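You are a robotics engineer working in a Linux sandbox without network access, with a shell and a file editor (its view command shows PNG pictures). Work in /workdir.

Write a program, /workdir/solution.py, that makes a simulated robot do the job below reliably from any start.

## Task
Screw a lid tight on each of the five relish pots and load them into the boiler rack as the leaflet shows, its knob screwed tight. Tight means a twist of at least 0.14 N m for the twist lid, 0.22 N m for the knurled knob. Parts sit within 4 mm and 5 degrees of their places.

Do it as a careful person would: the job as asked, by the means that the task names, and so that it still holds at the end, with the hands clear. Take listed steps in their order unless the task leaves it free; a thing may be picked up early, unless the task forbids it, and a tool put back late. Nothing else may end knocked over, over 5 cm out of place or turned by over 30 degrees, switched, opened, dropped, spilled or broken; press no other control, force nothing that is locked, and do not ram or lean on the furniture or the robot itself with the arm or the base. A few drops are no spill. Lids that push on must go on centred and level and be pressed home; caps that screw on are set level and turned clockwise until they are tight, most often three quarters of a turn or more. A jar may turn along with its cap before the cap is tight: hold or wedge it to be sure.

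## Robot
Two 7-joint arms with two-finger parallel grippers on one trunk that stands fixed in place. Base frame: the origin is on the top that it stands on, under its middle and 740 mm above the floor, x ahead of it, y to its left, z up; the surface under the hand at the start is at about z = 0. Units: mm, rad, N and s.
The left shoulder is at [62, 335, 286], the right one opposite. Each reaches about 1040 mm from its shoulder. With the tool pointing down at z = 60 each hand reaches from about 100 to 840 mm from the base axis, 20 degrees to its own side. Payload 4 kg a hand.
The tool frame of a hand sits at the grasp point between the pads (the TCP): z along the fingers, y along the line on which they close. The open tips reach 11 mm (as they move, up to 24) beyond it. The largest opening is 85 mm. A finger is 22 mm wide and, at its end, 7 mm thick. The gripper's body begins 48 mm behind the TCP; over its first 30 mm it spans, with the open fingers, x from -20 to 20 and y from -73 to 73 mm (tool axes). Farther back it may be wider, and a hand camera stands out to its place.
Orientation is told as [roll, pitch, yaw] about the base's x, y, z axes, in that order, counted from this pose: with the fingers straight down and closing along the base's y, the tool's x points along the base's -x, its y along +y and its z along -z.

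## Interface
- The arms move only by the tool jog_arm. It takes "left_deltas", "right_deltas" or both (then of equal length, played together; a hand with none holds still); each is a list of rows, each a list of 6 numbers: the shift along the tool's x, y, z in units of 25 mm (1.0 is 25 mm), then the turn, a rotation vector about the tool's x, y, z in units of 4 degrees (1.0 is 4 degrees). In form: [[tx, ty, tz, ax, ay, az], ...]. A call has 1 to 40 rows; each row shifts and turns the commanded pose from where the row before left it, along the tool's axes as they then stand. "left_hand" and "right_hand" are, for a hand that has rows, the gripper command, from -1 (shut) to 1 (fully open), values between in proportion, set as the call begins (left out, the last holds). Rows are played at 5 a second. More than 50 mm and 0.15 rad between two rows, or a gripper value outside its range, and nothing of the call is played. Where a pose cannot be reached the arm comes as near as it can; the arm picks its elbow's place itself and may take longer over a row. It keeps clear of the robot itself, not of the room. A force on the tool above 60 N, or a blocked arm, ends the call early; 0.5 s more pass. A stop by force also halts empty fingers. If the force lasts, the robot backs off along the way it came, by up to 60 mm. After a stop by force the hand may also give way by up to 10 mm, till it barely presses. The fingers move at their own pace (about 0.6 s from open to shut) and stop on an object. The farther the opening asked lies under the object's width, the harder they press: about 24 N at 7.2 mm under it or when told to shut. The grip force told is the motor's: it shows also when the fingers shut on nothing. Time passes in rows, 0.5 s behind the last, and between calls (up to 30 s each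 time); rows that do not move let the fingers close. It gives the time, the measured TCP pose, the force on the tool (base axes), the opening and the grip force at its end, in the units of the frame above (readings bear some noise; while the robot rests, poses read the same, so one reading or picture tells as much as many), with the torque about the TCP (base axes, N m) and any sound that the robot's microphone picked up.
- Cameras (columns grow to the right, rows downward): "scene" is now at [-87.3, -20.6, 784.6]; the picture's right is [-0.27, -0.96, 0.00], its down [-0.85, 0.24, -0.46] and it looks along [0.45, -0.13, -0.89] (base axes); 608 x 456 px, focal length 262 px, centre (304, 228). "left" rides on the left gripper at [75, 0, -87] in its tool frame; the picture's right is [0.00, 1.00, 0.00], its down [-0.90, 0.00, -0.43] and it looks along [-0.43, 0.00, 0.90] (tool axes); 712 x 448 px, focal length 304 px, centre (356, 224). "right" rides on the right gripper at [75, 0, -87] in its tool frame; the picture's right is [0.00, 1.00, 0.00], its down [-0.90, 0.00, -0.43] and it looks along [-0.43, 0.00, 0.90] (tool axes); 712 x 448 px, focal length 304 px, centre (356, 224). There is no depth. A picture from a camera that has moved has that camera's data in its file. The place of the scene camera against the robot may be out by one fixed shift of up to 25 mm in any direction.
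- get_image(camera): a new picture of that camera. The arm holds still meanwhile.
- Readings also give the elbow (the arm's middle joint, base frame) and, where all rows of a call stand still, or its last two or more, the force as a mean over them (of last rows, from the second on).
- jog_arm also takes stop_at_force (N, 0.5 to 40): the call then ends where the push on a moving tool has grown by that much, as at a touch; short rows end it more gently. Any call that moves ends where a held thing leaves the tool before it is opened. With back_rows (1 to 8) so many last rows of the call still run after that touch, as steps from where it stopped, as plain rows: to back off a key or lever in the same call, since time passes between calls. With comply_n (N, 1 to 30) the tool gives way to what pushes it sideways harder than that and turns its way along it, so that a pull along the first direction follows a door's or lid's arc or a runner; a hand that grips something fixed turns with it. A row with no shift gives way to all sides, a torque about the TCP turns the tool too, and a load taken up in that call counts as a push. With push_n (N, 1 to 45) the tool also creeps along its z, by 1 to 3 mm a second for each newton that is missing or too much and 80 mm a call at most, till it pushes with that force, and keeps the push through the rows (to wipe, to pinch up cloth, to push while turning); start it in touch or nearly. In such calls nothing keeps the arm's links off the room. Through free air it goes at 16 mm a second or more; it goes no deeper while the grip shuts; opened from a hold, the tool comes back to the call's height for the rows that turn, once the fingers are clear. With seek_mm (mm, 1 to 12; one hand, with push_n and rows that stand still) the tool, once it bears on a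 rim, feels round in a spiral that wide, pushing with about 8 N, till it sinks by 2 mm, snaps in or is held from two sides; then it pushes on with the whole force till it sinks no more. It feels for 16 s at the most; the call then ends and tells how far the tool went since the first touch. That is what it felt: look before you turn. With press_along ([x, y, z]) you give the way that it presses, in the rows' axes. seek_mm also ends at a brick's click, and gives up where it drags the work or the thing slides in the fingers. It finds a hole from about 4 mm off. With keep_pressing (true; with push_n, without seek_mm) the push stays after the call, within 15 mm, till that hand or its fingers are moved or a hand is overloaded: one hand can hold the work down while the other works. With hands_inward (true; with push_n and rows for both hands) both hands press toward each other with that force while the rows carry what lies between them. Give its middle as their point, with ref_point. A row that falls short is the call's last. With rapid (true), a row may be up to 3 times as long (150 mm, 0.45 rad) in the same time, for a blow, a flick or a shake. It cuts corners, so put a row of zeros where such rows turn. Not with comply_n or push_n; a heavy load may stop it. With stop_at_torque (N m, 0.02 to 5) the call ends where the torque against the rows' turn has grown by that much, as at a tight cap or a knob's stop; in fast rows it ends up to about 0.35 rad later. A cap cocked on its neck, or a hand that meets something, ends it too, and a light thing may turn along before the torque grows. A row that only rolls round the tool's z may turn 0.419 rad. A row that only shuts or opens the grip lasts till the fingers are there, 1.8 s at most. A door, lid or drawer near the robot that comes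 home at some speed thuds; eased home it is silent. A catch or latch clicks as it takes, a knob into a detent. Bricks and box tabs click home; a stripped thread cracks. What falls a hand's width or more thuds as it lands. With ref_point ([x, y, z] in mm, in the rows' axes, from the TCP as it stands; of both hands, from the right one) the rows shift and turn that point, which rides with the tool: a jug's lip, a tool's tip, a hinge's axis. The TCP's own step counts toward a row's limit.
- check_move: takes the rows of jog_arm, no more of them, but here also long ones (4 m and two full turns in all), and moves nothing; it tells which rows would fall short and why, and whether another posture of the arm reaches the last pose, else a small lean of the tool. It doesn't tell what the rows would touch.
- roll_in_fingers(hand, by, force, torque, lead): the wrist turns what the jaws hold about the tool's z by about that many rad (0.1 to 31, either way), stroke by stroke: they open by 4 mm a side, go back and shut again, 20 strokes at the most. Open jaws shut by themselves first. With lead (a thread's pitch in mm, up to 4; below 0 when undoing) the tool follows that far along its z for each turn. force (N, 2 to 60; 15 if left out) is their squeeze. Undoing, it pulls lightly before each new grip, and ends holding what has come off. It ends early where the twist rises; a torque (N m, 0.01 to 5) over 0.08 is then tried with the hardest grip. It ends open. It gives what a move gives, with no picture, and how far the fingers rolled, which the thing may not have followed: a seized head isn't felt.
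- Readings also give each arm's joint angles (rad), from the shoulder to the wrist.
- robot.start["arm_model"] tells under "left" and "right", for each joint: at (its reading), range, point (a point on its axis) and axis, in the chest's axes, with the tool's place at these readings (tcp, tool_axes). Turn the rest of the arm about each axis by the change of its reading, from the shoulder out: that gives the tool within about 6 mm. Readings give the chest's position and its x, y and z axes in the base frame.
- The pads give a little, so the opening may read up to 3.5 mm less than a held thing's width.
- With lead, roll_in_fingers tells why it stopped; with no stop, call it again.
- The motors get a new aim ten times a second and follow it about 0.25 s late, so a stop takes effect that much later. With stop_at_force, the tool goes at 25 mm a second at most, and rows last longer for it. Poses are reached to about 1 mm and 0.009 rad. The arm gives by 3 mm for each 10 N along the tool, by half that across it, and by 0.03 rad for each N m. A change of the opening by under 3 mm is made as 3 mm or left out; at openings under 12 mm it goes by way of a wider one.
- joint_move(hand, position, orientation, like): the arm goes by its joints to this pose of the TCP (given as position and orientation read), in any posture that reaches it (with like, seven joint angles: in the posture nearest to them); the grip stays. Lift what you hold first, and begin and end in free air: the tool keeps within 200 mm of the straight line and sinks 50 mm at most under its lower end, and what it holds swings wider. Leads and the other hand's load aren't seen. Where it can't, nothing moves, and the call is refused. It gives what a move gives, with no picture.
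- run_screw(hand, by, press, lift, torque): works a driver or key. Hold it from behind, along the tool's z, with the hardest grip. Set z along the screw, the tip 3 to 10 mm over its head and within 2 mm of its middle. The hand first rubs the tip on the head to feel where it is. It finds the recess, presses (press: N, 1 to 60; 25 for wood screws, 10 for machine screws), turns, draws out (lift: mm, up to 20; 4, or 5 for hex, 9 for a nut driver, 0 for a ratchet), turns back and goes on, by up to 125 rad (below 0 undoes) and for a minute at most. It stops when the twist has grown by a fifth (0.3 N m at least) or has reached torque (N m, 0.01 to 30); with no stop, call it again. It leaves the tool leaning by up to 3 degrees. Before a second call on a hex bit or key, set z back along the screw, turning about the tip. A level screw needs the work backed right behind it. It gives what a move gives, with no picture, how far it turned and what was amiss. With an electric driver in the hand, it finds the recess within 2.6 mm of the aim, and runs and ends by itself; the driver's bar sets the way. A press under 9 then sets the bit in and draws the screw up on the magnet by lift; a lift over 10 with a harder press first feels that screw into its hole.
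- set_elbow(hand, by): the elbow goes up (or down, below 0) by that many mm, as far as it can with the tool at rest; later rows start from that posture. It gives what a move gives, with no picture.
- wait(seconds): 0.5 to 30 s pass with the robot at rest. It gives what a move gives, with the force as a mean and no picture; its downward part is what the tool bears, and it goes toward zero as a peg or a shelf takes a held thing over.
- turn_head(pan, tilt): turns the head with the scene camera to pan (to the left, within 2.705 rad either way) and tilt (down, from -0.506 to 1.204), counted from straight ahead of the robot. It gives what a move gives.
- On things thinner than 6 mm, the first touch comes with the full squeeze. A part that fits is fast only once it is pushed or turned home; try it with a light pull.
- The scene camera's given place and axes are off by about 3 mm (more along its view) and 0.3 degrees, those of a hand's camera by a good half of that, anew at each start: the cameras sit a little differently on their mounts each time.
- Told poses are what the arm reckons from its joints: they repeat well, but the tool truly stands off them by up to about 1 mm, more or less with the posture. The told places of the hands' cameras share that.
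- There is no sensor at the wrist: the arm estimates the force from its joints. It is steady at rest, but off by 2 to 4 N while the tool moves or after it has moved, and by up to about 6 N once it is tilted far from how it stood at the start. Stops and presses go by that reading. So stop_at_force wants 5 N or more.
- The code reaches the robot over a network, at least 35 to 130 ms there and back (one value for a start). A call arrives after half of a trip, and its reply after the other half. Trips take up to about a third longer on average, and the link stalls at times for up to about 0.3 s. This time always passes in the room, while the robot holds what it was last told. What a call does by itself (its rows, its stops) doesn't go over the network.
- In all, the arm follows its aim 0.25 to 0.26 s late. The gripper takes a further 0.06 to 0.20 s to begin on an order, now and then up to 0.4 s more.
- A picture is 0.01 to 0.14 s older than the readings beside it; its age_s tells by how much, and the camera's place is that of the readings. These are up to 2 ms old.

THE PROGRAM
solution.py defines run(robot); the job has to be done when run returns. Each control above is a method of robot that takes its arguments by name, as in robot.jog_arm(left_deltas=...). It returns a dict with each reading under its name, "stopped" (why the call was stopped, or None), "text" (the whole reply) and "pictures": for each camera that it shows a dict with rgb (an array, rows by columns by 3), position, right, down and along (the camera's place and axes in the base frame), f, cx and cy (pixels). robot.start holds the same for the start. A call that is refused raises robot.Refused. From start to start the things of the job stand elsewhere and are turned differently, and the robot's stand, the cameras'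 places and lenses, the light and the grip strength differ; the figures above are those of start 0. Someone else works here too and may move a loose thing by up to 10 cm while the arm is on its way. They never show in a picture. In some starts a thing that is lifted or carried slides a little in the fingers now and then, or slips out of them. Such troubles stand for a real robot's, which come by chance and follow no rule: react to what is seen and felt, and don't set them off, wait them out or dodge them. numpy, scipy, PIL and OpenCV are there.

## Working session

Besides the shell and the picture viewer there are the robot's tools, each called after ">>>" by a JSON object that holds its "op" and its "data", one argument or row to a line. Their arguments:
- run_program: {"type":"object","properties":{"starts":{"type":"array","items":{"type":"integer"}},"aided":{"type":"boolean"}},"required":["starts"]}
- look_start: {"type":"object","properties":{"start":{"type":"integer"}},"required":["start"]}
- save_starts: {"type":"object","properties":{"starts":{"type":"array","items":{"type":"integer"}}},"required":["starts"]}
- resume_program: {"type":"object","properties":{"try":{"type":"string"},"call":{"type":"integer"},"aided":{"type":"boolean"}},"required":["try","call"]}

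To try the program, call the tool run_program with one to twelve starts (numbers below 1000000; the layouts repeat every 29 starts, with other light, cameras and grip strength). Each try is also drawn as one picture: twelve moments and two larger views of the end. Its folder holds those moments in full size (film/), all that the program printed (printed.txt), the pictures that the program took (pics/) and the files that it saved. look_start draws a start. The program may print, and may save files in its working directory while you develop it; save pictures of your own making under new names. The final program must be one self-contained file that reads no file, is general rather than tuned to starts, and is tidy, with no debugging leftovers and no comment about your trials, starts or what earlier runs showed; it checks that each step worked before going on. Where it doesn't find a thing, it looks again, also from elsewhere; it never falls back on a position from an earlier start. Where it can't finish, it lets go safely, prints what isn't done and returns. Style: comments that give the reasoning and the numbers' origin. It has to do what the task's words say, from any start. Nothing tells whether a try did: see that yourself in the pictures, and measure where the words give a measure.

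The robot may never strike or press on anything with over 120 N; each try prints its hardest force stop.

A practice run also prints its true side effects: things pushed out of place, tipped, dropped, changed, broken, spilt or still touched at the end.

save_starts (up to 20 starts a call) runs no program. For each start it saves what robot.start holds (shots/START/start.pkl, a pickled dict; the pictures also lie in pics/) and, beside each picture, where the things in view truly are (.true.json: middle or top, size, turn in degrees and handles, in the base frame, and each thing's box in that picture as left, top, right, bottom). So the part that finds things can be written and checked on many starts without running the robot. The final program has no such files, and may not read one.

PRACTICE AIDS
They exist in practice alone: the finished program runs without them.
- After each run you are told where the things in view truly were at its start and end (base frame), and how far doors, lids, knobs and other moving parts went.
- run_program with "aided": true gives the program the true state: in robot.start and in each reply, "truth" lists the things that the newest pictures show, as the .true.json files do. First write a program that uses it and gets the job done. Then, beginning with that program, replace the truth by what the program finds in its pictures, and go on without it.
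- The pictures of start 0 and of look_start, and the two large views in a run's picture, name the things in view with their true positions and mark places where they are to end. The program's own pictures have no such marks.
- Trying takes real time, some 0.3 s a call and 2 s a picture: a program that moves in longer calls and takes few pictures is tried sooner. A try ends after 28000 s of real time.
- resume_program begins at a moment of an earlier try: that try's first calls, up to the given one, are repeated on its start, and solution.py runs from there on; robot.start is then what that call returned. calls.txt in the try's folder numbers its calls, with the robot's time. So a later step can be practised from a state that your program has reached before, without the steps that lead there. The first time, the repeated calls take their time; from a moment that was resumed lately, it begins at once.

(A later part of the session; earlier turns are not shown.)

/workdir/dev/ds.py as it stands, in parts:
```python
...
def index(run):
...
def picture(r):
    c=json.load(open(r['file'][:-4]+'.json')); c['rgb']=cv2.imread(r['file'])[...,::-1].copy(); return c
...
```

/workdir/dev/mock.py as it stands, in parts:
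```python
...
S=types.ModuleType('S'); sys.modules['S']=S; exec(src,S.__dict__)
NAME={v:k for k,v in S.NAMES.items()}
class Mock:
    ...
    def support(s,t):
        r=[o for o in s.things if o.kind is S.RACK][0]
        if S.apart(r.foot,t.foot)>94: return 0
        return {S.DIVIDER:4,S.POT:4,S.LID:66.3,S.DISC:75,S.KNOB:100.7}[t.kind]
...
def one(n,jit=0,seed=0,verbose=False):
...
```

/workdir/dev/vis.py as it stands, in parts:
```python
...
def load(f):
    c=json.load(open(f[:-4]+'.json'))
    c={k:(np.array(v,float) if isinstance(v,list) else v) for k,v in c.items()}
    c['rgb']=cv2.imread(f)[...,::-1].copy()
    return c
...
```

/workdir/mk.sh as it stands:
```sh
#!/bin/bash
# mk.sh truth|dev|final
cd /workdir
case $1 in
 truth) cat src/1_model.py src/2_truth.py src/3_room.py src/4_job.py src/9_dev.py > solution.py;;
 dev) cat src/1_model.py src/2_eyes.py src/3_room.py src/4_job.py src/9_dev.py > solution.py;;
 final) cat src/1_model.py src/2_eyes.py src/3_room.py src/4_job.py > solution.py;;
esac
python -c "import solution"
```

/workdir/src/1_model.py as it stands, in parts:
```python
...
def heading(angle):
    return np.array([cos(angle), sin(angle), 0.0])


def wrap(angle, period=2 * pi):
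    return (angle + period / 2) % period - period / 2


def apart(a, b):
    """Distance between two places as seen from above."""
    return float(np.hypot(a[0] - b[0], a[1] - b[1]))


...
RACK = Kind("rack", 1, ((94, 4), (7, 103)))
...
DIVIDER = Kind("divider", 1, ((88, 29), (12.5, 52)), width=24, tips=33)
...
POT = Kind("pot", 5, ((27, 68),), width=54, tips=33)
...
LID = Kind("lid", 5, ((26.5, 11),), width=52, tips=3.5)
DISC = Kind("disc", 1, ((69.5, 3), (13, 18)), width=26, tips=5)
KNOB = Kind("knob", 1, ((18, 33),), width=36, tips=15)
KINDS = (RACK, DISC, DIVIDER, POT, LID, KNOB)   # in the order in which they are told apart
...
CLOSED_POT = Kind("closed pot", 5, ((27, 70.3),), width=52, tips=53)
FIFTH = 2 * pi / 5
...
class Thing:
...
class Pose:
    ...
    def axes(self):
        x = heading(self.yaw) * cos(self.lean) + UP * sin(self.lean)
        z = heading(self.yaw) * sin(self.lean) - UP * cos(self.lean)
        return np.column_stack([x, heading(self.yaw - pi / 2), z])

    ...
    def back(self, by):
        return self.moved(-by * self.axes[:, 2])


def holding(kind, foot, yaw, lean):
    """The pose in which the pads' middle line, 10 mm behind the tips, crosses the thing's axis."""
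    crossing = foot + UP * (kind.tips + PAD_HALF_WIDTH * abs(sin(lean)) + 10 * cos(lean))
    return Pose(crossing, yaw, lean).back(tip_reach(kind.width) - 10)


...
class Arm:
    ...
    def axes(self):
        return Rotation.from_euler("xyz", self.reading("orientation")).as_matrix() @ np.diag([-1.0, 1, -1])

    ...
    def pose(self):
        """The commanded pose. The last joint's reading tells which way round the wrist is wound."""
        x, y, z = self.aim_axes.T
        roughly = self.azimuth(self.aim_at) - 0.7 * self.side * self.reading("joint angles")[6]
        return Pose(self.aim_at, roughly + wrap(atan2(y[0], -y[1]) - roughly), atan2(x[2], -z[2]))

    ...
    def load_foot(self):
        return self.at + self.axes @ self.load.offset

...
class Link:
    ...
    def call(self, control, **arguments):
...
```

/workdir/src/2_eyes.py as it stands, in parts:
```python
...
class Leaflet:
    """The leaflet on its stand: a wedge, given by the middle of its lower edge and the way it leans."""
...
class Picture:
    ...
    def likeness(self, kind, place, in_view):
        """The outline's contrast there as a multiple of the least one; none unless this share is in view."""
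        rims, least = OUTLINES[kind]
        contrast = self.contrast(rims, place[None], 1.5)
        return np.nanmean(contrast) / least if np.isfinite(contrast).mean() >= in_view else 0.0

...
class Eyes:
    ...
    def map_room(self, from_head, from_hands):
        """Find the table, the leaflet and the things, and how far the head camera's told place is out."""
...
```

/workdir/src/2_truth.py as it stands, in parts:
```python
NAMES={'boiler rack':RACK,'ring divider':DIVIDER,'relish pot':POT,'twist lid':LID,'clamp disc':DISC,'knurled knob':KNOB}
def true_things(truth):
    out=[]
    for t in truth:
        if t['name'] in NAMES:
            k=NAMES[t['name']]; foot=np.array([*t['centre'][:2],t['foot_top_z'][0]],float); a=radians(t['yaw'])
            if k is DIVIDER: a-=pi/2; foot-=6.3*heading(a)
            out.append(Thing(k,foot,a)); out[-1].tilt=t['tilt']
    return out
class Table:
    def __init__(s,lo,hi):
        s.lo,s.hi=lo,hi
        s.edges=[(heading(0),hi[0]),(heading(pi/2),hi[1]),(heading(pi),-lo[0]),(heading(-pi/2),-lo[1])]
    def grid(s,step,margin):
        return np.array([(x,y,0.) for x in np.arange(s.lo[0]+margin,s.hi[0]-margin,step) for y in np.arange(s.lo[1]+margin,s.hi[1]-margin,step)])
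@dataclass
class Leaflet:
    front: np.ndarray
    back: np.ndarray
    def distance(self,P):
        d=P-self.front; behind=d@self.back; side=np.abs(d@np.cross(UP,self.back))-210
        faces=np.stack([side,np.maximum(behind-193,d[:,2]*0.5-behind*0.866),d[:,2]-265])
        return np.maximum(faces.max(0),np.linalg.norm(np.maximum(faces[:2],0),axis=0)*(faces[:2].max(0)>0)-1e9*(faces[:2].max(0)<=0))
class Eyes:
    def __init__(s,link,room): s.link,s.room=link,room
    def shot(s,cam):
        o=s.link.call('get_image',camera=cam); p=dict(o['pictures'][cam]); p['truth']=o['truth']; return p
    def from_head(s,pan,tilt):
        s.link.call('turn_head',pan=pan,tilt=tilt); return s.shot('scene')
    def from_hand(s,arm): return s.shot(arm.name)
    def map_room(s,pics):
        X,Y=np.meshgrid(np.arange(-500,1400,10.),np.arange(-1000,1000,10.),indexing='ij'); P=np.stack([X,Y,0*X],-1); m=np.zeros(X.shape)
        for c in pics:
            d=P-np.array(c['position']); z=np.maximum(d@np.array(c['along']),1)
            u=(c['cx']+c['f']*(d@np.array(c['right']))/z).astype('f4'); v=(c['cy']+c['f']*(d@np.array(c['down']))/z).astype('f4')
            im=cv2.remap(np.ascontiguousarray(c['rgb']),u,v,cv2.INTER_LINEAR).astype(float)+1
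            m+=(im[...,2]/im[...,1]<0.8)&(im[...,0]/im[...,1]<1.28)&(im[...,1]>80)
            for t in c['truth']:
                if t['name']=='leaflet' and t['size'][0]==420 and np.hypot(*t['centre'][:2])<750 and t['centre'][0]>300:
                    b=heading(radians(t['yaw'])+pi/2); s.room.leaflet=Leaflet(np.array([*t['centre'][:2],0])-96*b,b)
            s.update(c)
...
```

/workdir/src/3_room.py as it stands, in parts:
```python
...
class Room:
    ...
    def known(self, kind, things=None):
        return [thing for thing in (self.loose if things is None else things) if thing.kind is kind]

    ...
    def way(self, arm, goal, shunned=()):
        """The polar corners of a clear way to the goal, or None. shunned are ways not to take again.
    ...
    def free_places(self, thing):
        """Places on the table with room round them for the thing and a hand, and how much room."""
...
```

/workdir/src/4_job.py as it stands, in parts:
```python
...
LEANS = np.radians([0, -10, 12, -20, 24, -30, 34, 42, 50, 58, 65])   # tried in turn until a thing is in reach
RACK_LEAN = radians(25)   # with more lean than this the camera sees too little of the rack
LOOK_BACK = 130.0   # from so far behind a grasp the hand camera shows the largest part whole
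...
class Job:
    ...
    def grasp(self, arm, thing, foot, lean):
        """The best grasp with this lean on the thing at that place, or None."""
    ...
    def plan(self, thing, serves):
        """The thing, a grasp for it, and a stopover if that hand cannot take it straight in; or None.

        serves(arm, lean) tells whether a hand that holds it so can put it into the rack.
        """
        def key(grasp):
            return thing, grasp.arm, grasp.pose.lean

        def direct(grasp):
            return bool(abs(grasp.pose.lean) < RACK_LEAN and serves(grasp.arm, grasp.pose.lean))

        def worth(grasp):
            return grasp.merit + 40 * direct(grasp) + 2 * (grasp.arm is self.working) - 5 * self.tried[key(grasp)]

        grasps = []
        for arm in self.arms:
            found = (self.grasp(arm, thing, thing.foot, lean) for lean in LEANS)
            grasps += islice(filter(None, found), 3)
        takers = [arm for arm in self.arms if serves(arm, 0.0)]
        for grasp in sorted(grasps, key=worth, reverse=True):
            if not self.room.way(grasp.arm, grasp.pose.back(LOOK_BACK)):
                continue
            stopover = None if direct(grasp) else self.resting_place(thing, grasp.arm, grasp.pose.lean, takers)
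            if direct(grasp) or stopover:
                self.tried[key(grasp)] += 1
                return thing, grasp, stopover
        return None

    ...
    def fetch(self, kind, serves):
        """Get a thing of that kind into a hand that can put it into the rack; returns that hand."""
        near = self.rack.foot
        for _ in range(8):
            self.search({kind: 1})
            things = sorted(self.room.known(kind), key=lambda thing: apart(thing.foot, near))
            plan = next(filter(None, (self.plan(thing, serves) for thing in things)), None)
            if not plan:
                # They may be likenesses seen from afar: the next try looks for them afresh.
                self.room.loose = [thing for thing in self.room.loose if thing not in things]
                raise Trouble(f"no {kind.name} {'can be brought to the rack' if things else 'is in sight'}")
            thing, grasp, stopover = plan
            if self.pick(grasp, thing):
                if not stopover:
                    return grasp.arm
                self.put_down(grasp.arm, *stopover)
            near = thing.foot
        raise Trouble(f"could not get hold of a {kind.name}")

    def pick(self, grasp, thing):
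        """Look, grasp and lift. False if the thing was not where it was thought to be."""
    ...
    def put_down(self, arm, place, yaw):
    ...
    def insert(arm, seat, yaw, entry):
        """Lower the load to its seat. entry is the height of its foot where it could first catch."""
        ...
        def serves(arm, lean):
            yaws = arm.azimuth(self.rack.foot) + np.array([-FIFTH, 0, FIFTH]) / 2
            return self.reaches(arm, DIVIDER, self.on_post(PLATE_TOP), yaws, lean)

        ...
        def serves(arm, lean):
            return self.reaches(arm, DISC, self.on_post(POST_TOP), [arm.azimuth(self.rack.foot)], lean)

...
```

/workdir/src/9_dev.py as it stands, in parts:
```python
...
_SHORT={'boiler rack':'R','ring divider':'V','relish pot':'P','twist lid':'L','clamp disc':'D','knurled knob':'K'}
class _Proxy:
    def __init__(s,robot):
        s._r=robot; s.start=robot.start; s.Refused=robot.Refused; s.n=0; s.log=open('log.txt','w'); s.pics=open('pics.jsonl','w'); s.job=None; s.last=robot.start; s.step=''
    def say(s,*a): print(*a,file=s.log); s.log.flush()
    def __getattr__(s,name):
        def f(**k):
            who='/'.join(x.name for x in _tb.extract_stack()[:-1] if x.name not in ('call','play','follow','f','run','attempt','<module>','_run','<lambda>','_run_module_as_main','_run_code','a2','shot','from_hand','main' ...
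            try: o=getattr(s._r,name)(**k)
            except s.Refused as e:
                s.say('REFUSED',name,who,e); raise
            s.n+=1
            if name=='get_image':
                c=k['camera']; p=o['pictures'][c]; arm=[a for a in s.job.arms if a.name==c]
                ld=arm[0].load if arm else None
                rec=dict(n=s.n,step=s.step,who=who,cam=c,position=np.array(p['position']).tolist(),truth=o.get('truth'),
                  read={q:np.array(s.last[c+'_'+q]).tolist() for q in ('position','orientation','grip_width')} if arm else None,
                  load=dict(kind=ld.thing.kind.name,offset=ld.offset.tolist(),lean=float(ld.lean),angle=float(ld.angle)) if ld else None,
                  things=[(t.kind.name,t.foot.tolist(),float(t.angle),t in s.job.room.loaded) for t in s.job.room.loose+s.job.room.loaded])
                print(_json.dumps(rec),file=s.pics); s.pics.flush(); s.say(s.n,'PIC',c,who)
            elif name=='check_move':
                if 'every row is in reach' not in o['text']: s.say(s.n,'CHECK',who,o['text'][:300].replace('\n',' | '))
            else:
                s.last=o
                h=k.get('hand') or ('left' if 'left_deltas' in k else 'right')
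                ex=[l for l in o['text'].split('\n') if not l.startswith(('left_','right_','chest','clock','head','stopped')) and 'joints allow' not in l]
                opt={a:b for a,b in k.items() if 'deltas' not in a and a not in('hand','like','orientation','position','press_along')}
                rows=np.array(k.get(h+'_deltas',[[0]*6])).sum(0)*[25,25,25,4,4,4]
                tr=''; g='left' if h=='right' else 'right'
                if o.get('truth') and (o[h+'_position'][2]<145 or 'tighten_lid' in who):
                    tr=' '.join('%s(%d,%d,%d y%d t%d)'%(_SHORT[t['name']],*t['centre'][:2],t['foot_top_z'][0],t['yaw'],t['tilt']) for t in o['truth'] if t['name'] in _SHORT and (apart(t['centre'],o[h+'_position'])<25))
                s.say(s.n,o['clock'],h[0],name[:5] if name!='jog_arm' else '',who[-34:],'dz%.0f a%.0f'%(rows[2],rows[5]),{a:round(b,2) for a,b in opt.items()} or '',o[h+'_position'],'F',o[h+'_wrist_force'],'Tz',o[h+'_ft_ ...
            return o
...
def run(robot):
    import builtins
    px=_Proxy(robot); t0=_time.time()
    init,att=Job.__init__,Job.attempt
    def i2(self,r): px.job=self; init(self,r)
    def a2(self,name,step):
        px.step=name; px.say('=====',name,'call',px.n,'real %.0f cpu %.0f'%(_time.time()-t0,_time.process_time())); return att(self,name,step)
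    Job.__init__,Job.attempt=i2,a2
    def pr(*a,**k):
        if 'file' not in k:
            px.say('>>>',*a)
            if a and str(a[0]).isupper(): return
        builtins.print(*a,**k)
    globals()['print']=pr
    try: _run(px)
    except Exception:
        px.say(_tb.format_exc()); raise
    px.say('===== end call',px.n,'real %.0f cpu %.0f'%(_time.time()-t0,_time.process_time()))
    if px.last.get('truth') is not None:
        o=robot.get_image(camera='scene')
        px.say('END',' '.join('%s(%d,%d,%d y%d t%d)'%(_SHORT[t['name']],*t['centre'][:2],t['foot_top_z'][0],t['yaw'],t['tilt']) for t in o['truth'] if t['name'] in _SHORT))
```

```bash
cd /workdir && cat dev/mock.py dev/pm.sh dev/lg.py dev/st.py dev/res_truth.py
```

```text
"""Kinematic stand-in for the robot: checks the job's logic on all layouts with the truth stub."""
import sys,json,pickle,time,numpy as np,io,contextlib
from scipy.spatial.transform import Rotation as R
src=''.join(open('/workdir/src/'+f).read() for f in ['1_model.py','2_truth.py','3_room.py','4_job.py'])
import types
S=types.ModuleType('S'); sys.modules['S']=S; exec(src,S.__dict__)
NAME={v:k for k,v in S.NAMES.items()}
class Mock:
    class Refused(Exception): pass
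    def __init__(s,n,jit=0,seed=0):
        s.start=d=pickle.load(open(f'/workdir/shots/{n}/start.pkl','rb')); th={}
        for c in ['scene','left','right']:
            for t in json.load(open(f'/workdir/shots/{n}/pics/000_{c}.true.json'))['things']: th[(t['name'],tuple(t['centre']))]=t
        s.leaf=[t for t in th.values() if t['name']=='leaflet']
        s.things=S.true_things(list(th.values())); rng=np.random.default_rng(seed)
        def free(p,k,me=None): return all(S.apart(p,o.foot)>k.radius+o.kind.radius+20 for o in s.things if o is not me) and np.hypot(*p[:2])>100+k.radius and all(S.apart(p,(60,y))>70+k.radius for y in(330,-330))
        for k in S.KINDS:
            while sum(t.kind is k for t in s.things)<k.count:
                p=np.array([rng.uniform(150,420),rng.uniform(-400,400),0])
                if free(p,k): s.things.append(S.Thing(k,p))
        l=s.leaf[0]; b=S.heading(np.radians(l['yaw'])+np.pi/2); L=S.Leaflet(np.array([*l['centre'][:2],0])-96*b,b)
        if jit:
            for t in s.things:
                for _ in range(20):
                    p=t.foot+jit*rng.uniform(.4,1)*S.heading(rng.uniform(0,7))
                    if free(p,t.kind,t) and L.distance(p[None])[0]>t.kind.radius+20: t.foot=p; break
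        s.a={}
        for h in('left','right'):
            s.a[h]=dict(at=np.array(d[h+'_position']),ax=R.from_euler('xyz',d[h+'_orientation']).as_matrix()@np.diag([-1.,1,-1]),w=85.,held=None,yaw=np.pi)
        s.t=0; s.calls=0; s.pics=0; s.knob=0; s.puts=0
    def truth(s):
        out=list(s.leaf)
        for t in s.things:
            c=t.foot+(6.3*S.heading(t.angle) if t.kind is S.DIVIDER else 0)
            out.append(dict(name=NAME[t.kind],centre=c.tolist(),foot_top_z=[t.foot[2],0],yaw=np.degrees(t.angle)+90*(t.kind is S.DIVIDER),tilt=0))
        return out
    def reply(s,stopped=None):
        o=dict(stopped=stopped,text='',truth=s.truth()); s.calls+=1
        for h,a in s.a.items():
            side=1 if h=='left' else -1; az=np.arctan2(a['at'][1]-330*side,a['at'][0]-60)
            o[h+'_position']=a['at'].tolist(); o[h+'_orientation']=R.from_matrix(a['ax']@np.diag([-1.,1,-1])).as_euler('xyz').tolist()
            o[h+'_grip_width']=a['w']; o[h+'_joint angles']=[0]*6+[(az-a['yaw'])/(0.7*side)]
            o[h+'_wrist_force']=[0,0,0]; o[h+'_ft_torque']=[0,0,a.get('T',0)]
            j=s.job.arms[h=='right'].joints(S.Pose(a['at'],a['yaw'],np.arctan2(a['ax'][2,0],-a['ax'][2,2]))) if hasattr(s,'job') else None
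            o[h+'_elbow']=(j[0] if j else np.zeros(3)).tolist()
        return o
    def turn_head(s,**k): s.t+=1.5; return s.reply()
    def wait(s,seconds): s.t+=seconds; return s.reply()
    def set_elbow(s,**k): return s.reply()
    def get_image(s,camera):
        s.pics+=1; o=s.reply(); o['pictures']={camera:s.start['pictures'][camera]}; return o
    def check_move(s,**k): s.calls+=1; return dict(text='every row is in reach')
    def joint_move(s,hand,position,orientation,like):
        a=s.a[hand]; a['at']=np.array(position); a['ax']=R.from_euler('xyz',orientation).as_matrix()@np.diag([-1.,1,-1]); a['yaw']=S.wrap(orientation[2]-np.pi); s.t+=8; return s.reply()
    def support(s,t):
        r=[o for o in s.things if o.kind is S.RACK][0]
        if S.apart(r.foot,t.foot)>94: return 0
        return {S.DIVIDER:4,S.POT:4,S.LID:66.3,S.DISC:75,S.KNOB:100.7}[t.kind]
    def jog_arm(s,**k):
        h='left' if 'left_deltas' in k else 'right'; a=s.a[h]; rows=np.array(k[h+'_deltas'],float)
        assert 1<=len(rows)<=40,len(rows)
        if h+'_hand' in k:
            w=(k[h+'_hand']+1)/2*85; assert -1e-9<=w<=85+1e-9,w; s.t+=0.6
            if a['held'] and w>a['held'].kind.width:
                s.puts+=a['held'].foot[2]<2; a['held']=None; a['T']=0
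            for t in s.things:
                if w<t.kind.width and t.kind is not S.RACK and not a['held']:
                    p=S.holding(t.kind,t.foot,a['yaw'],np.arctan2(a['ax'][2,0],-a['ax'][2,2]))
                    if np.linalg.norm(p.at-a['at'])<(9 if t.kind is S.KNOB else 4): a['held']=t; a['off']=a['ax'].T@(t.foot-a['at']); a['ang']=t.angle-a['yaw']
            a['w']=a['held'].kind.width if a['held'] else w
            for t in s.things:
                if w<50 and t.kind is S.POT and not a['held']:
                    if np.linalg.norm(S.holding(S.CLOSED_POT,t.foot,a['yaw'],0).at-a['at'])<4: a['held']=t; a['off']=a['ax'].T@(t.foot-a['at']); a['ang']=t.angle-a['yaw']; a['w']=52
                    elif np.linalg.norm(t.foot+[0,0,22]-a['at'])<10: a['w']=54
        s.t+=0.6; stop=None
        for r in rows:
            ang=np.radians(4*np.linalg.norm(r[3:])); assert np.linalg.norm(r[:3])<=2.0001 and ang<=(0.419 if np.abs(r[:5]).max()<1e-9 else 0.15),r
            a['at']=a['at']+a['ax']@r[:3]*25; a['ax']=a['ax']@R.from_rotvec(r[3:]*4,degrees=True).as_matrix(); s.t+=0.2
            a['yaw']+=S.wrap(np.arctan2(a['ax'][0,1],-a['ax'][1,1])-a['yaw'])
            t=a['held']
            if t:
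                t.foot=a['at']+a['ax']@a['off']; t.angle=a['yaw']+a['ang']; z=s.support(t)
                if 'stop_at_force' in k and r[2]>0 and t.foot[2]<z: a['at'][2]+=z-t.foot[2]; t.foot[2]=z; stop='touch'; break
                if 'stop_at_force' in k and r[2]<0 and t.kind is S.KNOB: stop='touch'; break
                if t.kind is S.KNOB and 'stop_at_torque' in k:
                    s.knob+=4*r[5]
                    if s.knob>1945: stop='torque'; a['T']=.6; break
                if t.kind is S.POT and r[5]>0: b=s.a['left' if h=='right' else 'right']; b['T']=b.get('T',0)-.05
            elif 'stop_at_torque' in k: stop='torque'; s.t+=1; break
        return s.reply(stop)
def one(n,jit=0,seed=0,verbose=False):
    m=Mock(n,jit,seed); init=S.Job.__init__
    def i2(self,r): init(self,r); m.job=self
    S.Job.__init__=i2
    def map_room(self,pics):
        P=np.array([t.foot for t in m.things]); l=m.leaf[0]; b=S.heading(np.radians(l['yaw'])+np.pi/2); c=np.array([*l['centre'][:2],0])
        self.room.leaflet=S.Leaflet(c-96*b,b)
        T=json.load(open('/workdir/dev/tables.json'))[str(n)]; lo_,hi_=T[:2],T[2:]
        if abs(b[0])<.7:
            if b[1]>0: hi_[1]=lo_[1]+885
            else: lo_[1]=hi_[1]-885
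        self.room.table=S.Table(lo_,hi_); self.update(pics[0])
    S.Eyes.map_room=map_room
    log=[]
    pl=S.Job.plan
    def plan(self,thing,serves):
        g,st=pl(self,thing,serves); log.append('%s%s%s%s'%(thing.kind.name[:3],g.arm.name[0].upper(),'%d'%round(np.degrees(g.pose.lean)) if g.pose.lean else '','*' if st else '')); return g,st
    S.Job.plan=plan
    out=io.StringIO(); t0=time.time()
    with contextlib.redirect_stdout(out): S.run(m)
    S.Job.__init__=init; S.Job.plan=pl
    L=[l for l in out.getvalue().split('\n') if l and not l.startswith(('LOAD','TWIST'))]
    ok=L[-1].startswith('The rack')
    if verbose or not ok or len(L)>1: print(n,seed,'OK' if ok else 'FAIL','t%d c%d p%d cpu%d'%(m.t,m.calls,m.pics,time.time()-t0),' '.join(log),[l[:70] for l in dict.fromkeys(L[:-1])],flush=True)
    return ok
if __name__=='__main__':
    jit=float(sys.argv[1]); seeds=eval(sys.argv[2]); starts=eval(sys.argv[3]) if len(sys.argv)>3 else range(29)
    r=[one(n,jit,seed,jit==0) for n in starts for seed in seeds]; print(sum(r),len(r))
#!/bin/bash
cd /workdir
export OMP_NUM_THREADS=1 OPENBLAS_NUM_THREADS=1
(timeout 560 python dev/mock.py "$1" "$2" "range(0,29,2)" > /tmp/m0 2>&1 &
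timeout 560 python dev/mock.py "$1" "$2" "range(1,29,2)" > /tmp/m1 2>&1; wait)
cat /tmp/m0 /tmp/m1 | sort -n | cut -c1-330
import sys,re
# lg.py log step-regex : compact view of the calls of these steps
on=False
for l in open(sys.argv[1]):
    if l.startswith('====='): on=bool(re.search(sys.argv[2],l))
    if on:
        if len(sys.argv)>3 and not re.search(sys.argv[3],l) and not l.startswith('====='): continue
        l=re.sub(r' q \[[^\]]*\]','',l); l=re.sub(r'STOP stopped in row (\d+) \(\w+ hand\): ',r'STOP r\1 ',l); l=re.sub(r'the force on the tool changed[^\[]*?(  |$| [RVPLDK]\()',r'force\1',l)
        l=re.sub(r"'(left|right)_hand'",'g',l).replace('stop_at_','').replace("'",'')
        print(re.sub(r'\s+',' ',l)[:270])
import sys; sys.path.insert(0,'dev')
from ev import *
run=sys.argv[1]; R=index(run); ims=[]
for pat in sys.argv[2:]:
    st,w=pat.split(':')
    r=[r for r in R if st in r['step'] and w in r['who']][-1]
    im=cv2.imread(r['file']); cv2.putText(im,pat,(5,20),0,.7,(0,255,0),2); ims.append(cv2.resize(im,None,fx=.9,fy=.9,interpolation=cv2.INTER_AREA))
cv2.imwrite('v/a.png',vis.tile(ims,3))

def _rebuild(self):
    r=self.room
    r.table=Table((-40,-740),(850,500)); r.leaflet=Leaflet(np.array([531.1,-205.0,0]),heading(radians(3)))
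    for arm in self.arms:
        self.parking[arm]=self.aloft(arm,25); r.rest(arm,self.parking[arm],WIDE_OPEN); arm.opening=arm.opening_sent=round(arm.width)
    arm=self.working=min(self.arms,key=lambda a:a.at[2])
    arm.go(arm.pose.level(190))
    th=true_things(self.eyes.from_hand(arm)['truth'])
    for t in true_things(self.eyes.shot('scene')['truth']):
        if not any(o.kind is t.kind and apart(o.foot,t.foot)<5 for o in th): th.append(t)
    r.loose=[t for t in th if t.foot[2]<2]; r.loaded=[t for t in th if t.foot[2]>=2]
    self.rack=r.known(RACK)[0]; self.divider=r.known(DIVIDER,r.loaded)[0]
    for i in range(5):
        self.pots[i]=min(r.known(POT,r.loaded),key=lambda t:apart(t.foot,self.divider.ring(i)))
        for l in r.known(LID,r.loaded):
            if apart(l.foot,self.pots[i].foot)<5: self.lids[i]=l
    print(len(r.loose),len(r.loaded),self.lids)
Job.steps=lambda self:[('rebuild',lambda:_rebuild(self)),('tightening lid 1',self.tighten_lid),('putting back',self.put_back)]
```

```bash
cd /workdir && python - <<'EOF'
import re
p='src/4_job.py'; s=open(p).read()
s=s.replace("""            thing, grasp, stopover = plan
            if self.pick(grasp, thing):
                if not stopover:
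                    return grasp.arm
                self.put_down(grasp.arm, *stopover)
            near = thing.foot
""","""            thing, grasp, stopover = plan
            if not self.pick(grasp, thing):
                near = thing.foot
            elif stopover:
                self.put_down(grasp.arm, *stopover)
                near = stopover[0]
            else:
                return grasp.arm
""")
open(p,'w').write(s)
p='src/9_dev.py'; s=open(p).read()
old=s[s.index("    init,att=Job.__init__"):s.index("    def pr(*a")]
new='''    init,todo=Job.__init__,Job.to_do
    def i2(self,r): px.job=self; init(self,r)
    def t2(self):
        steps=todo(self)
        if steps:
            px.step=steps[0][0]; px.say('=====',px.step,'call',px.n,'real %.0f cpu %.0f'%(_time.time()-t0,_time.process_time()))
        return steps
    Job.__init__,Job.to_do=i2,t2
    mr,ml,me=Eyes.measure_rack,Eyes.measure_load,Eyes.measure
    def near(kind,foot):
        c=[t for t in (px.truth or []) if _SHORT.get(t['name'])==_KIND[kind.name]]
        if not c: return ''
        t=min(c,key=lambda t:apart(t['centre'],foot)); f=np.array([*t['centre'][:2],t['foot_top_z'][0]])
        if kind is DIVIDER: f=f-6.3*heading(radians(t['yaw']-90))
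        return 'err %s yaw %.1f tilt %.1f'%((foot-f).round(1).tolist(),t['yaw'],t['tilt'])
    def mr2(self,picture,rack):
        f=rack.foot; ok=mr(self,picture,rack); px.say('    RACK',ok,np.round(self.dbg[0],2).tolist(),'moved',(rack.foot-f).round(1).tolist()[:2],near(RACK,rack.foot)); return ok
    def ml2(picture,arm):
        f=arm.load_foot(); ok=ml(picture,arm); px.say('    LOAD',arm.load.thing.kind.name,ok,'slid',(arm.load_foot()-f).round(1).tolist(),near(arm.load.thing.kind,arm.load_foot())); return ok
    def me2(picture,thing,reach=8.0):
        f=thing.foot; ok=me(picture,thing,reach); px.say('    MEAS',thing.kind.name,ok,'like %.2f'%picture.likeness(thing.kind,np.array([*thing.foot,thing.angle]),0.3),'moved',(thing.foot-f).round(1).tolist()[:2],near(thing.kind,thing.foot)); return ok
    Eyes.measure_rack,Eyes.measure_load,Eyes.measure=mr2,staticmethod(ml2),staticmethod(me2)
'''
s=s.replace(old,new)
s=s.replace("class _Proxy:","_KIND={'rack':'R','divider':'V','pot':'P','closed pot':'P','lid':'L','disc':'D','knob':'K'}\nclass _Proxy:")
s=s.replace("s.last=robot.start; s.step=''","s.last=robot.start; s.step=''; s.truth=None")
s=s.replace("                ld=arm[0].load if arm else None\n","                ld=arm[0].load if arm else None; s.truth=o.get('truth')\n")
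s=s.replace("'a2','shot'","'take','shot'")
open(p,'w').write(s)

open('src/2_truth.py','w').write('''
NAMES={'boiler rack':RACK,'ring divider':DIVIDER,'relish pot':POT,'twist lid':LID,'clamp disc':DISC,'knurled knob':KNOB}
def true_things(truth):
    out=[]
    for t in truth:
        if t['name'] in NAMES:
            k=NAMES[t['name']]; foot=np.array([*t['centre'][:2],t['foot_top_z'][0]],float); a=radians(t['yaw'])
            if k is DIVIDER: a-=pi/2; foot-=6.3*heading(a)
            if t.get('closed'): k=CLOSED_POT
            out.append(Thing(k,foot,a)); out[-1].tilt=t['tilt']
    return out
class Pic:
    def __init__(s,truth): s.things=true_things(truth)
    def without(s,h): return s
    def near(s,kind,foot,d):
        k=[t for t in s.things if t.kind is kind and np.linalg.norm(t.foot-foot)<d]
        return min(k,key=lambda t:np.linalg.norm(t.foot-foot)) if k else None
class Eyes:
    def __init__(s,link,room): s.link,s.room,s.sought=link,room,KINDS
    def from_head(s,pan):
        s.link.call('turn_head',pan=pan,tilt=1.15); return Pic(s.link.call('get_image',camera='scene')['truth'])
    def from_hand(s,arm): return Pic(s.link.call('get_image',camera=arm.name)['truth'])
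    def update(s,pic):
        seen=[t for t in pic.things if t.foot[2]<2 and t.kind in s.sought]
        s.room.loose=[o for o in s.room.loose if o.kind is RACK or any(t.kind is o.kind and apart(t.foot,o.foot)<o.kind.radius for t in seen)]
        for t in seen:
            k=[o for o in s.room.known(t.kind) if apart(o.foot,t.foot)<o.kind.radius or t.kind is RACK]
            if not k: s.room.loose.append(t)
            elif t.kind is not RACK or not s.room.loaded: k[0].foot,k[0].angle=t.foot,t.angle
    def measure(s,pic,thing,reach=8.):
        t=pic.near(thing.kind,thing.foot,reach+4)
        if t: thing.foot,thing.angle=t.foot,t.angle
        return bool(t)
    def confirm(s,pic,thing): return pic.near(thing.kind,thing.foot,3) is not None
    def calibrate(s,*a): pass
    def measure_holes(s,pic,rack): rack.angle=pic.near(RACK,rack.foot,30).angle
    def measure_load(s,pic,arm):
        t=pic.near(arm.load.thing.kind,arm.load_foot(),15)
        if not t: return False
        arm.load.offset=arm.axes.T@(t.foot-arm.at)*[1,0,1]; arm.load.angle=t.angle-arm.pose.yaw
        return True
    def measure_rack(s,pic,rack):
        t=pic.near(RACK,rack.foot,130)
        if not t: return False
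        d=t.foot-rack.foot
        for o in [rack,*s.room.loaded]:
            o.foot=o.foot+d
            if o.kind is DIVIDER and (v:=pic.near(DIVIDER,o.foot,5)): o.angle+=wrap(v.angle-o.angle,FIFTH)
        return True
''')

p='dev/mock.py'; s=open(p).read()
s=s.replace("['1_model.py','2_truth.py','3_room.py','4_job.py']","['1_model.py','2_eyes.py','2_truth.py','3_room.py','4_job.py']")
s=s.replace("NAME={v:k for k,v in S.NAMES.items()}","NAME={v:k for k,v in S.NAMES.items()}; NAME[S.CLOSED_POT]='relish pot'")
s=s.replace("L=S.Leaflet(np.array([*l['centre'][:2],0])-96*b,b)","L=S.Leaflet(np.array([*l['centre'][:2],0])-96*b,np.radians(l['yaw'])+np.pi/2)")
s=s.replace("self.room.leaflet=S.Leaflet(c-96*b,b)","self.room.leaflet=S.Leaflet(c-96*b,np.radians(l['yaw'])+np.pi/2)")
s=s.replace("tilt=0))","tilt=0,closed=t.kind is S.CLOSED_POT))")
s=s.replace("def map_room(self,pics):","def map_room(self,pics,more):")
s=s.replace("return {S.DIVIDER:4,S.POT:4,","return {S.DIVIDER:4,S.POT:4,S.CLOSED_POT:4,")
old=s[s.index("        if h+'_hand' in k:"):s.index("        s.t+=0.6; stop=None")]
new='''        if h+'_hand' in k:
            w=(k[h+'_hand']+1)/2*85; assert -1e-9<=w<=85+1e-9,w; s.t+=0.6; o=s.a['left' if h=='right' else 'right']
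            if a['held'] and w>a['held'].kind.width:
                t=a['held']; s.puts+=t.foot[2]<2; a['held']=None; a['T']=0
                if not o.get('helps'): t.foot[2]=s.support(t)
                if t.kind is S.LID and t.foot[2]>50:
                    p=min((p for p in s.things if p.kind is S.POT),key=lambda p:S.apart(p.foot,t.foot)); assert S.apart(p.foot,t.foot)<2
                    s.things.remove(t); p.kind=S.CLOSED_POT
                if t.kind is S.KNOB and t.foot[2]>50: t.foot[2]=max(93,100.7-s.knob/360*1.25)
            a['helps']=False
            for t in s.things:
                if w<t.kind.width and t.kind is not S.RACK and not a['held']:
                    p=S.holding(t.kind,t.foot,a['yaw'],np.arctan2(a['ax'][2,0],-a['ax'][2,2]))
                    if np.linalg.norm(p.at-a['at'])<4: a['held']=t; a['off']=a['ax'].T@(t.foot-a['at']); a['ang']=t.angle-a['yaw']
            a['w']=a['held'].kind.width if a['held'] else w
            t=o['held']
            if w<50 and t and not a['held'] and np.linalg.norm(t.foot+[0,0,22]-a['at'])<10: a['w']=54; a['helps']=True
'''
s=s.replace(old,new)
s=s.replace("if t.kind is S.POT and r[5]>0:","if t.kind is S.CLOSED_POT and r[5]>0:")
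s=s.replace("z=s.support(t)\n","z=s.support(t) if not s.knob else 0\n                if s.drop and r[2]<0 and t.foot[2]>8 and (t.kind is not S.KNOB or t.foot[2]<50) and 'stop_at_force' not in k and s.rng.random()<s.drop:\n                    r0=[o for o in s.things if o.kind is S.RACK][0]\n                    if S.apart(r0.foot,t.foot)>150 or (t.kind is S.CLOSED_POT and abs(S.apart(r0.foot,t.foot)-56)<1):\n                        t.foot[2]=s.support(t); a['held']=None; a['w']=0; stop='left the tool'; break\n")
s=s.replace("s.t=0; s.calls=0;","s.drop=DROP; s.rng=rng; s.t=0; s.calls=0;")
s=s.replace("class Mock:","import os; DROP=float(os.environ.get('DROP',0))\nclass Mock:")
s=s.replace("""        g,st=pl(self,thing,serves); log.append(""","""        r=pl(self,thing,serves)
        if not r: log.append(thing.kind.name[:3]+'?'); return r
        _,g,st=r; log.append(""").replace("'*' if st else '')); return g,st","'*' if st else '')); return r")
open(p,'w').write(s)
EOF
sed -i 's#truth) cat src/1_model.py src/2_truth.py#truth) cat src/1_model.py src/2_eyes.py src/2_truth.py#' mk.sh
OMP_NUM_THREADS=1 timeout 500 python dev/mock.py 0 "[0]" "[0,2]"
```

```text
0 0 OK t1012 c531 p87 cpu29 divR potR potR potR potL potR lidL lidR lidR-20* lidL lidR-30* lidL lidR-30* lidL disL-20 knoR []
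2 0 OK t936 c507 p84 cpu28 divR potL potL12 potR12 potL12 potL42* potL lidL lidL lidL lidL lidL disR50* disL knoL []
2 2
```

```bash
cd /workdir && ./mk.sh dev && dev/pm.sh 0 "[0]"
```

```text
0 0 OK t1012 c531 p87 cpu30 divR potR potR potR potL potR lidL lidR lidR-20* lidL lidR-30* lidL lidR-30* lidL disL-20 knoR []
1 0 OK t877 c473 p78 cpu25 divR potL potL potL-20 potL potL lidL lidL lidL lidL lidL disL knoR []
2 0 OK t936 c507 p84 cpu28 divR potL potL12 potR12 potL12 potL42* potL lidL lidL lidL lidL lidL disR50* disL knoL []
3 0 OK t892 c499 p84 cpu27 divR24 potR potR potR potR potR-20 lidR lidR lidR lidR12* lidR lidL12* lidL disL-10 knoL []
4 0 OK t921 c503 p84 cpu27 divR34* divR-20 potR potR potR potR potL lidR lidR lidR12* lidR lidR lidR disR knoL []
5 0 OK t943 c499 p81 cpu28 divR-10 potL potL potR potR potR lidL lidR lidL-10* lidL lidR lidL disL knoR []
6 0 OK t879 c489 p82 cpu28 divL-20 potL potL potL potL12 potL42* potL lidL lidL lidL lidL lidL disL42* disL knoL []
7 0 OK t969 c513 p84 cpu28 divR potR potR potL potL-10 potR-20 lidR lidL lidL lidR-30* lidL lidR-10* lidR disL knoR []
8 0 OK t968 c507 p84 cpu25 divR potL-20 potL potL potL potL-10 lidL lidL lidR lidR-30* lidL lidR-10* lidL disL knoL []
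9 0 OK t894 c475 p78 cpu25 divL-10 potL potL potL potL potL lidL lidR lidR lidR lidL disL24 knoL []
10 0 OK t937 c530 p90 cpu33 divR42* divR12 potR potR potR-10 potL-10 potL lidR lidR lidR lidR12* lidR lidR12* lidR disR knoR12* knoR []
11 0 OK t905 c481 p78 cpu24 divR-10 potR potR potR potL potR-10 lidR lidL lidL lidR lidR disL knoR []
12 0 OK t892 c477 p78 cpu22 divR potR potR potL potL-20 potL lidL lidL lidL lidR lidR disL knoR []
13 0 OK t911 c485 p78 cpu25 divR-10 potL potL-10 potL-10 potR24 potL-20 lidR lidR lidR lidL lidR disL knoR []
14 0 OK t899 c487 p81 cpu24 divR potR potL potL potL12 potL12 lidL lidL lidL lidL lidR disR34* disR knoR []
14 14
14 15
15 0 OK t902 c489 p81 cpu25 divR potR potR potL potR potL lidL lidL lidL lidL-20* lidL lidL disL knoL []
16 0 FAIL t75 c53 p19 cpu10 div? div? div? div? div? div? div? div? ['setting the divider: no divider can be brought to the rack']
17 0 OK t886 c475 p78 cpu24 divR potL potL-10 potL potL potL-10 lidL lidL lidL lidL lidR disL knoL []
18 0 OK t933 c497 p81 cpu26 divR potR potR potR potL potL-10 lidR lidL lidL lidR lidL disL knoR-30* knoL []
19 0 OK t937 c495 p81 cpu26 divR potR potR potL potL-10 potL-20 lidL lidL lidR lidR lidR-30* lidL disL-20 knoR []
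20 0 OK t894 c490 p81 cpu25 divR potR potL potL12 potL potR12 lidR lidR lidL lidL lidL disL50* disL knoL []
21 0 OK t946 c519 p87 cpu27 divR34* divR potR potR potR potL potL-10 lidR lidR lidR lidR12* lidR lidL24* lidR disR knoR []
22 0 OK t906 c479 p78 cpu24 divR potL potL potR-10 potL potL lidR lidR lidR lidR lidR disL knoL []
23 0 OK t921 c503 p84 cpu27 divR potR potL potL12 potL potL34* potL lidL lidL lidL lidL lidL disR34* disL knoL []
24 0 OK t913 c501 p84 cpu28 divR34* divR-10 potR potR potR potL potL lidL lidL lidR lidR lidR12* lidR disR knoR []
25 0 OK t938 c507 p84 cpu28 divR42* divR-10 potR potR potR-10 potR potL lidL lidR lidR lidL lidR disL-20 knoL12* knoL []
26 0 OK t944 c497 p81 cpu27 divR potL potL-10 potR-10 potL potR-30* potL lidR lidR lidR lidR lidR disL knoL []
27 0 OK t929 c493 p81 cpu27 divR potL potL potL-10 potL potR-10 lidR lidL lidR lidR-30* lidL lidL disL knoL []
28 0 OK t914 c502 p84 cpu28 divR34* divR potR potR potR potR-10 potR lidR lidR lidR lidL12* lidR lidR disR-20 knoR []
```

```bash
cd /workdir && cat > /tmp/d16.py <<'EOF'
import sys; sys.path.insert(0,'dev')
from mock import *
def hook(self,thing,serves):
    print('thing',thing.foot,'rack',self.rack.foot,'table',self.room.table.low,self.room.table.high,'leaflet',self.room.leaflet.front,self.room.leaflet.back)
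    for t in self.room.loose: print(t.kind.name,t.foot.round())
    for arm in self.arms:
        for lean in S.LEANS:
            g=self.grasp(arm,thing,thing.foot,lean)
            if g: print(arm.name,round(np.degrees(lean)),round(g.merit,1),serves(arm,lean),bool(self.room.way(arm,g.pose.back(130))))
    print([serves(a,0.) for a in self.arms])
    fp=self.room.free_places(thing); print(len(fp),[(p[:2].round().tolist(),round(r)) for p,r in fp])
    sys.exit()
S.Job.plan=hook
import contextlib
contextlib.redirect_stdout=lambda o: contextlib.nullcontext()
one(16)
EOF
OMP_NUM_THREADS=1 python /tmp/d16.py | cut -c1-2500
```

```text
thing [ 905.92006351 -213.8452731     0.        ] rack [470. -50.   0.] table [-130.0, -400.0] [1090.0, 485.0] leaflet [471.6330487  191.36530898   0.        ] [0.08715574 0.9961947  0.        ]
rack [470. -50.   0.]
divider [ 906. -214.    0.]
pot [ 302. -164.    0.]
pot [516. 111.   0.]
pot [  61. -106.    0.]
pot [281.  19.   0.]
pot [ 236. -288.    0.]
disc [148.  73.   0.]
lid [701. -41.   0.]
lid [ 497. -205.    0.]
lid [833. -18.   0.]
lid [ 665. -211.    0.]
lid [635. 114.   0.]
knob [884. 111.   0.]
left 65 -13.1 False True
right 34 -3.4 True True
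right 42 -5.5 True True
right 50 -7.6 False True
right 58 -9.7 False True
right 65 -11.6 False True
[np.True_, np.True_]
87 [([788.0, -282.0], 28), ([813.0, -282.0], 50), ([813.0, -257.0], 40), ([813.0, -232.0], 35), ([813.0, -207.0], 34), ([813.0, -182.0], 36), ([813.0, -157.0], 26), ([813.0, 218.0], 22), ([813.0, 243.0], 38), ([813.0, 268.0], 35), ([813.0, 293.0], 33), ([813.0, 318.0], 31), ([813.0, 343.0], 29), ([838.0, -282.0], 73), ([838.0, -257.0], 65), ([838.0, -232.0], 60), ([838.0, -207.0], 59), ([838.0, -182.0], 50), ([838.0, -157.0], 25), ([838.0, 243.0], 34), ([838.0, 268.0], 58), ([838.0, 293.0], 58), ([838.0, 318.0], 56), ([838.0, 343.0], 54), ([863.0, -282.0], 96), ([863.0, -257.0], 89), ([863.0, -232.0], 85), ([863.0, -207.0], 77), ([863.0, -182.0], 52), ([863.0, -157.0], 28), ([863.0, 243.0], 28), ([863.0, 268.0], 52), ([863.0, 293.0], 77), ([863.0, 318.0], 81), ([863.0, 343.0], 79), ([888.0, -282.0], 120), ([888.0, -257.0], 113), ([888.0, -232.0], 106), ([888.0, -207.0], 82), ([888.0, -182.0], 58), ([888.0, -157.0], 35), ([888.0, 243.0], 26), ([888.0, 268.0], 51), ([888.0, 293.0], 76), ([888.0, 318.0], 101), ([888.0, 343.0], 104), ([913.0, -282.0], 143), ([913.0, -257.0], 138), ([913.0, -232.0], 114), ([913.0, -207.0], 91), ([913.0, -182.0], 68), ([913.0, -157.0], 46), ([913.0, -132.0], 25), ([913.0, 243.0], 29), ([913.0, 268.0], 54), ([913.0, 293.0], 78), ([913.0, 318.0], 103), ([913.0, 343.0], 128), ([938.0, -282.0], 168), ([938.0, -257.0], 147), ([938.0, -232.0], 124), ([938.0, -207.0], 102), ([938.0, -182.0], 80), ([938.0, -157.0], 60), ([938.0, -132.0], 40), ([938.0, -107.0], 23), ([938.0, 243.0], 37), ([938.0, 268.0], 60), ([938.0, 293.0], 84), ([938.0, 318.0], 108), ([938.0, 343.0], 132), ([963.0, -282.0], 180), ([963.0, -257.0], 158), ([963.0, -232.0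], 136), ([963.0, -207.0], 115), ([963.0, -182.0], 95), ([963.0, -157.0], 76), ([963.0, -132.0], 58), ([963.0, -107.0], 43), ([963.0, -82.0], 30), ([963.0, -57.0], 21), ([963.0, 218.0], 27), ([963.0, 243.0], 48), ([963.0, 268.0], 70), ([963.0, 293.0], 92), ([963.0, 318.0], 116), ([963.0, 343.0], 139)]
```

```bash
cd /workdir && python - <<'EOF'
p='src/4_job.py'; s=open(p).read()
s=s.replace("""            if direct(grasp) or stopover:
""","""            if stopover or serves(grasp.arm, grasp.pose.lean):
""")
s=s.replace("# with more lean than this the camera sees too little of the rack","# with more lean the camera sees little of the rack, so a stopover is better")
open(p,'w').write(s)
EOF
./mk.sh dev; OMP_NUM_THREADS=1 timeout 500 python dev/mock.py 0 "[0]" "[16]"; DROP=0.004 dev/pm.sh 100 "[1]"
```

```text
16 0 OK t957 c521 p87 cpu27 divR34 potR potR potR potR-20 potL lidL lidL12* lidR lidL lidR lidR24* lidR disR knoL34* knoL []
1 1
0 1 OK t981 c517 p85 cpu30 divR potR potR potL potL-10 potL lidL lidR lidR lidL lidR-10* lidR lidL disL knoR ['setting the lids: the right arm left the tool']
1 1 OK t950 c509 p85 cpu27 divR potR potR potL potL potL lidR lidR lidR cloR lidL lidL disL knoR ['tightening a lid: the right arm left the tool']
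2 1 FAIL t748 c452 p90 cpu25 divR potL potL24 potL12 potR12 potL58* potL lidR lidR lidL lidL lidL dis? dis? dis? dis? dis? dis? dis? dis? ['setting the disc: no disc can be brought to the rack']
3 1 OK t894 c502 p85 cpu27 divR24 potR potR potR potR potR-10 lidR lidR lidR lidR lidR lidL24* lidL disL-20 knoL ['setting the lids: the right arm left the tool']
4 1 OK t964 c534 p91 cpu30 divR34* divR-10 potR potR potR potR potR-10 lidR12* lidR lidR lidR24* lidR lidR lidR12* lidR disR knoL ['setting the lids: the right arm left the tool']
5 1 OK t976 c528 p88 cpu29 divR-10 potR potR potR potL potR lidL lidL lidL lidL cloL lidR disL knoR ['lifting a pot to tighten its lid: the left arm left the tool', 'tightening a lid: the left arm left the tool']
6 1 OK t898 c504 p86 cpu30 divL-20 potL potL potL12 potL24 potL50* potL lidL lidL lidL lidL lidL disL65* disL disL knoL ['setting the disc: the left arm left the tool']
7 1 OK t1024 c555 p94 cpu32 divR potR potR potR potR potR-10 lidL lidR lidR-30* lidL cloL lidR-10* lidR lidR disL knoR ['tightening a lid: the left arm left the tool', 'lifting a pot to tighten its lid: the right arm left the tool']
8 1 OK t1016 c546 p91 cpu33 divR potR potR potR-20 potL potL lidL lidL lidR lidR-20* lidL lidR-20* lidL disL disL knoR-30* knoL ['setting the disc: the left arm left the tool']
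10 1 OK t923 c528 p91 cpu31 divR65* divR potR potR potR-20 potR potR lidR lidR lidR lidR12* lidR lidR12* lidR disR knoR24* knoR ['setting the lids: the right arm left the tool']
11 1 OK t1006 c539 p89 cpu34 divR-10 potR potR potL potL-10 potR-10 lidL lidL lidR lidR lidR-20* lidL lidR lidR disL knoR ['setting the lids: the right arm left the tool']
12 1 OK t933 c508 p85 cpu28 divR potR potR potR potR potR lidL lidL lidL lidR lidR lidR disL knoL knoL ['setting the lids: the right arm left the tool', 'setting the knob: the left arm left the tool']
13 1 OK t988 c532 p88 cpu29 divR-20 potL potL potL potR potL-20 lidL lidL lidR lidL lidR cloL disL knoR ['lifting a pot to tighten its lid: the right arm left the tool', 'tightening a lid: the right arm left the tool']
14 14
14 15
15 1 OK t942 c510 p85 cpu28 divR potR potR potL potL-10 potL lidL lidL lidL lidR lidL disL disL knoL ['lifting a pot to tighten its lid: the left arm left the tool', 'setting the disc: the left arm left the tool']
18 1 OK t966 c518 p85 cpu29 divR potR potR potR potR potR-10 lidL lidR lidL lidR lidR lidL disL knoR-30* knoL ['setting the lids: the right arm left the tool']
19 1 OK t975 c527 p88 cpu28 divR potR potR potR potR potR lidR lidL lidL cloL lidL lidR disL-20 knoR ['tightening a lid: the left arm left the tool', 'lifting a pot to tighten its lid: the right arm left the tool']
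20 1 OK t918 c506 p85 cpu47 divL-20 potL potL12 potL12 potL12 potR24 lidL lidL lidL lidL lidL lidL disL34* disL knoL ['setting the lids: the left arm left the tool']
21 1 OK t990 c548 p94 cpu37 divR42* divR potR potR potR-10 potR-10 potR-10 lidR lidR12* lidR lidR24* lidR lidR lidR lidL24* lidR disR knoL ['setting the lids: the right arm left the tool']
22 1 OK t919 c502 p85 cpu26 divR potL-10 potL potL potL-20 potL lidL lidL lidL lidL lidL disL disL knoL ['lifting a pot to tighten its lid: the left arm left the tool', 'setting the disc: the left arm left the tool']
23 1 OK t1003 c563 p98 cpu28 divR potR potR24 potL potL potL42* potL lidL lidL lidL cloL lidL lidL cloL disL50* disL knoL ['tightening a lid: the left arm left the tool']
24 1 OK t878 c490 p82 cpu25 divR24 potR potR potR potR-10 potR lidR lidR lidR lidR lidR lidL disL knoR ['setting the lids: the right arm left the tool']
25 1 OK t957 c533 p91 cpu35 divR34* divR potR potR potR potR-20 potR-10 lidR lidR lidL lidR lidR12* lidR disR disR knoL12* knoL ['setting the disc: the right arm left the tool']
27 1 OK t931 c497 p82 cpu26 divR potL potL-10 potL-20 potL-10 potL lidL lidL lidR lidL lidL lidL disL knoR ['setting the lids: the left arm left the tool']
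28 1 OK t1020 c579 p101 cpu31 divR34* divR potR potR potR potR-20 potR lidR lidR cloR lidR12* lidR lidR cloR lidL24* lidL disL knoR ['tightening a lid: the right arm left the tool']
```

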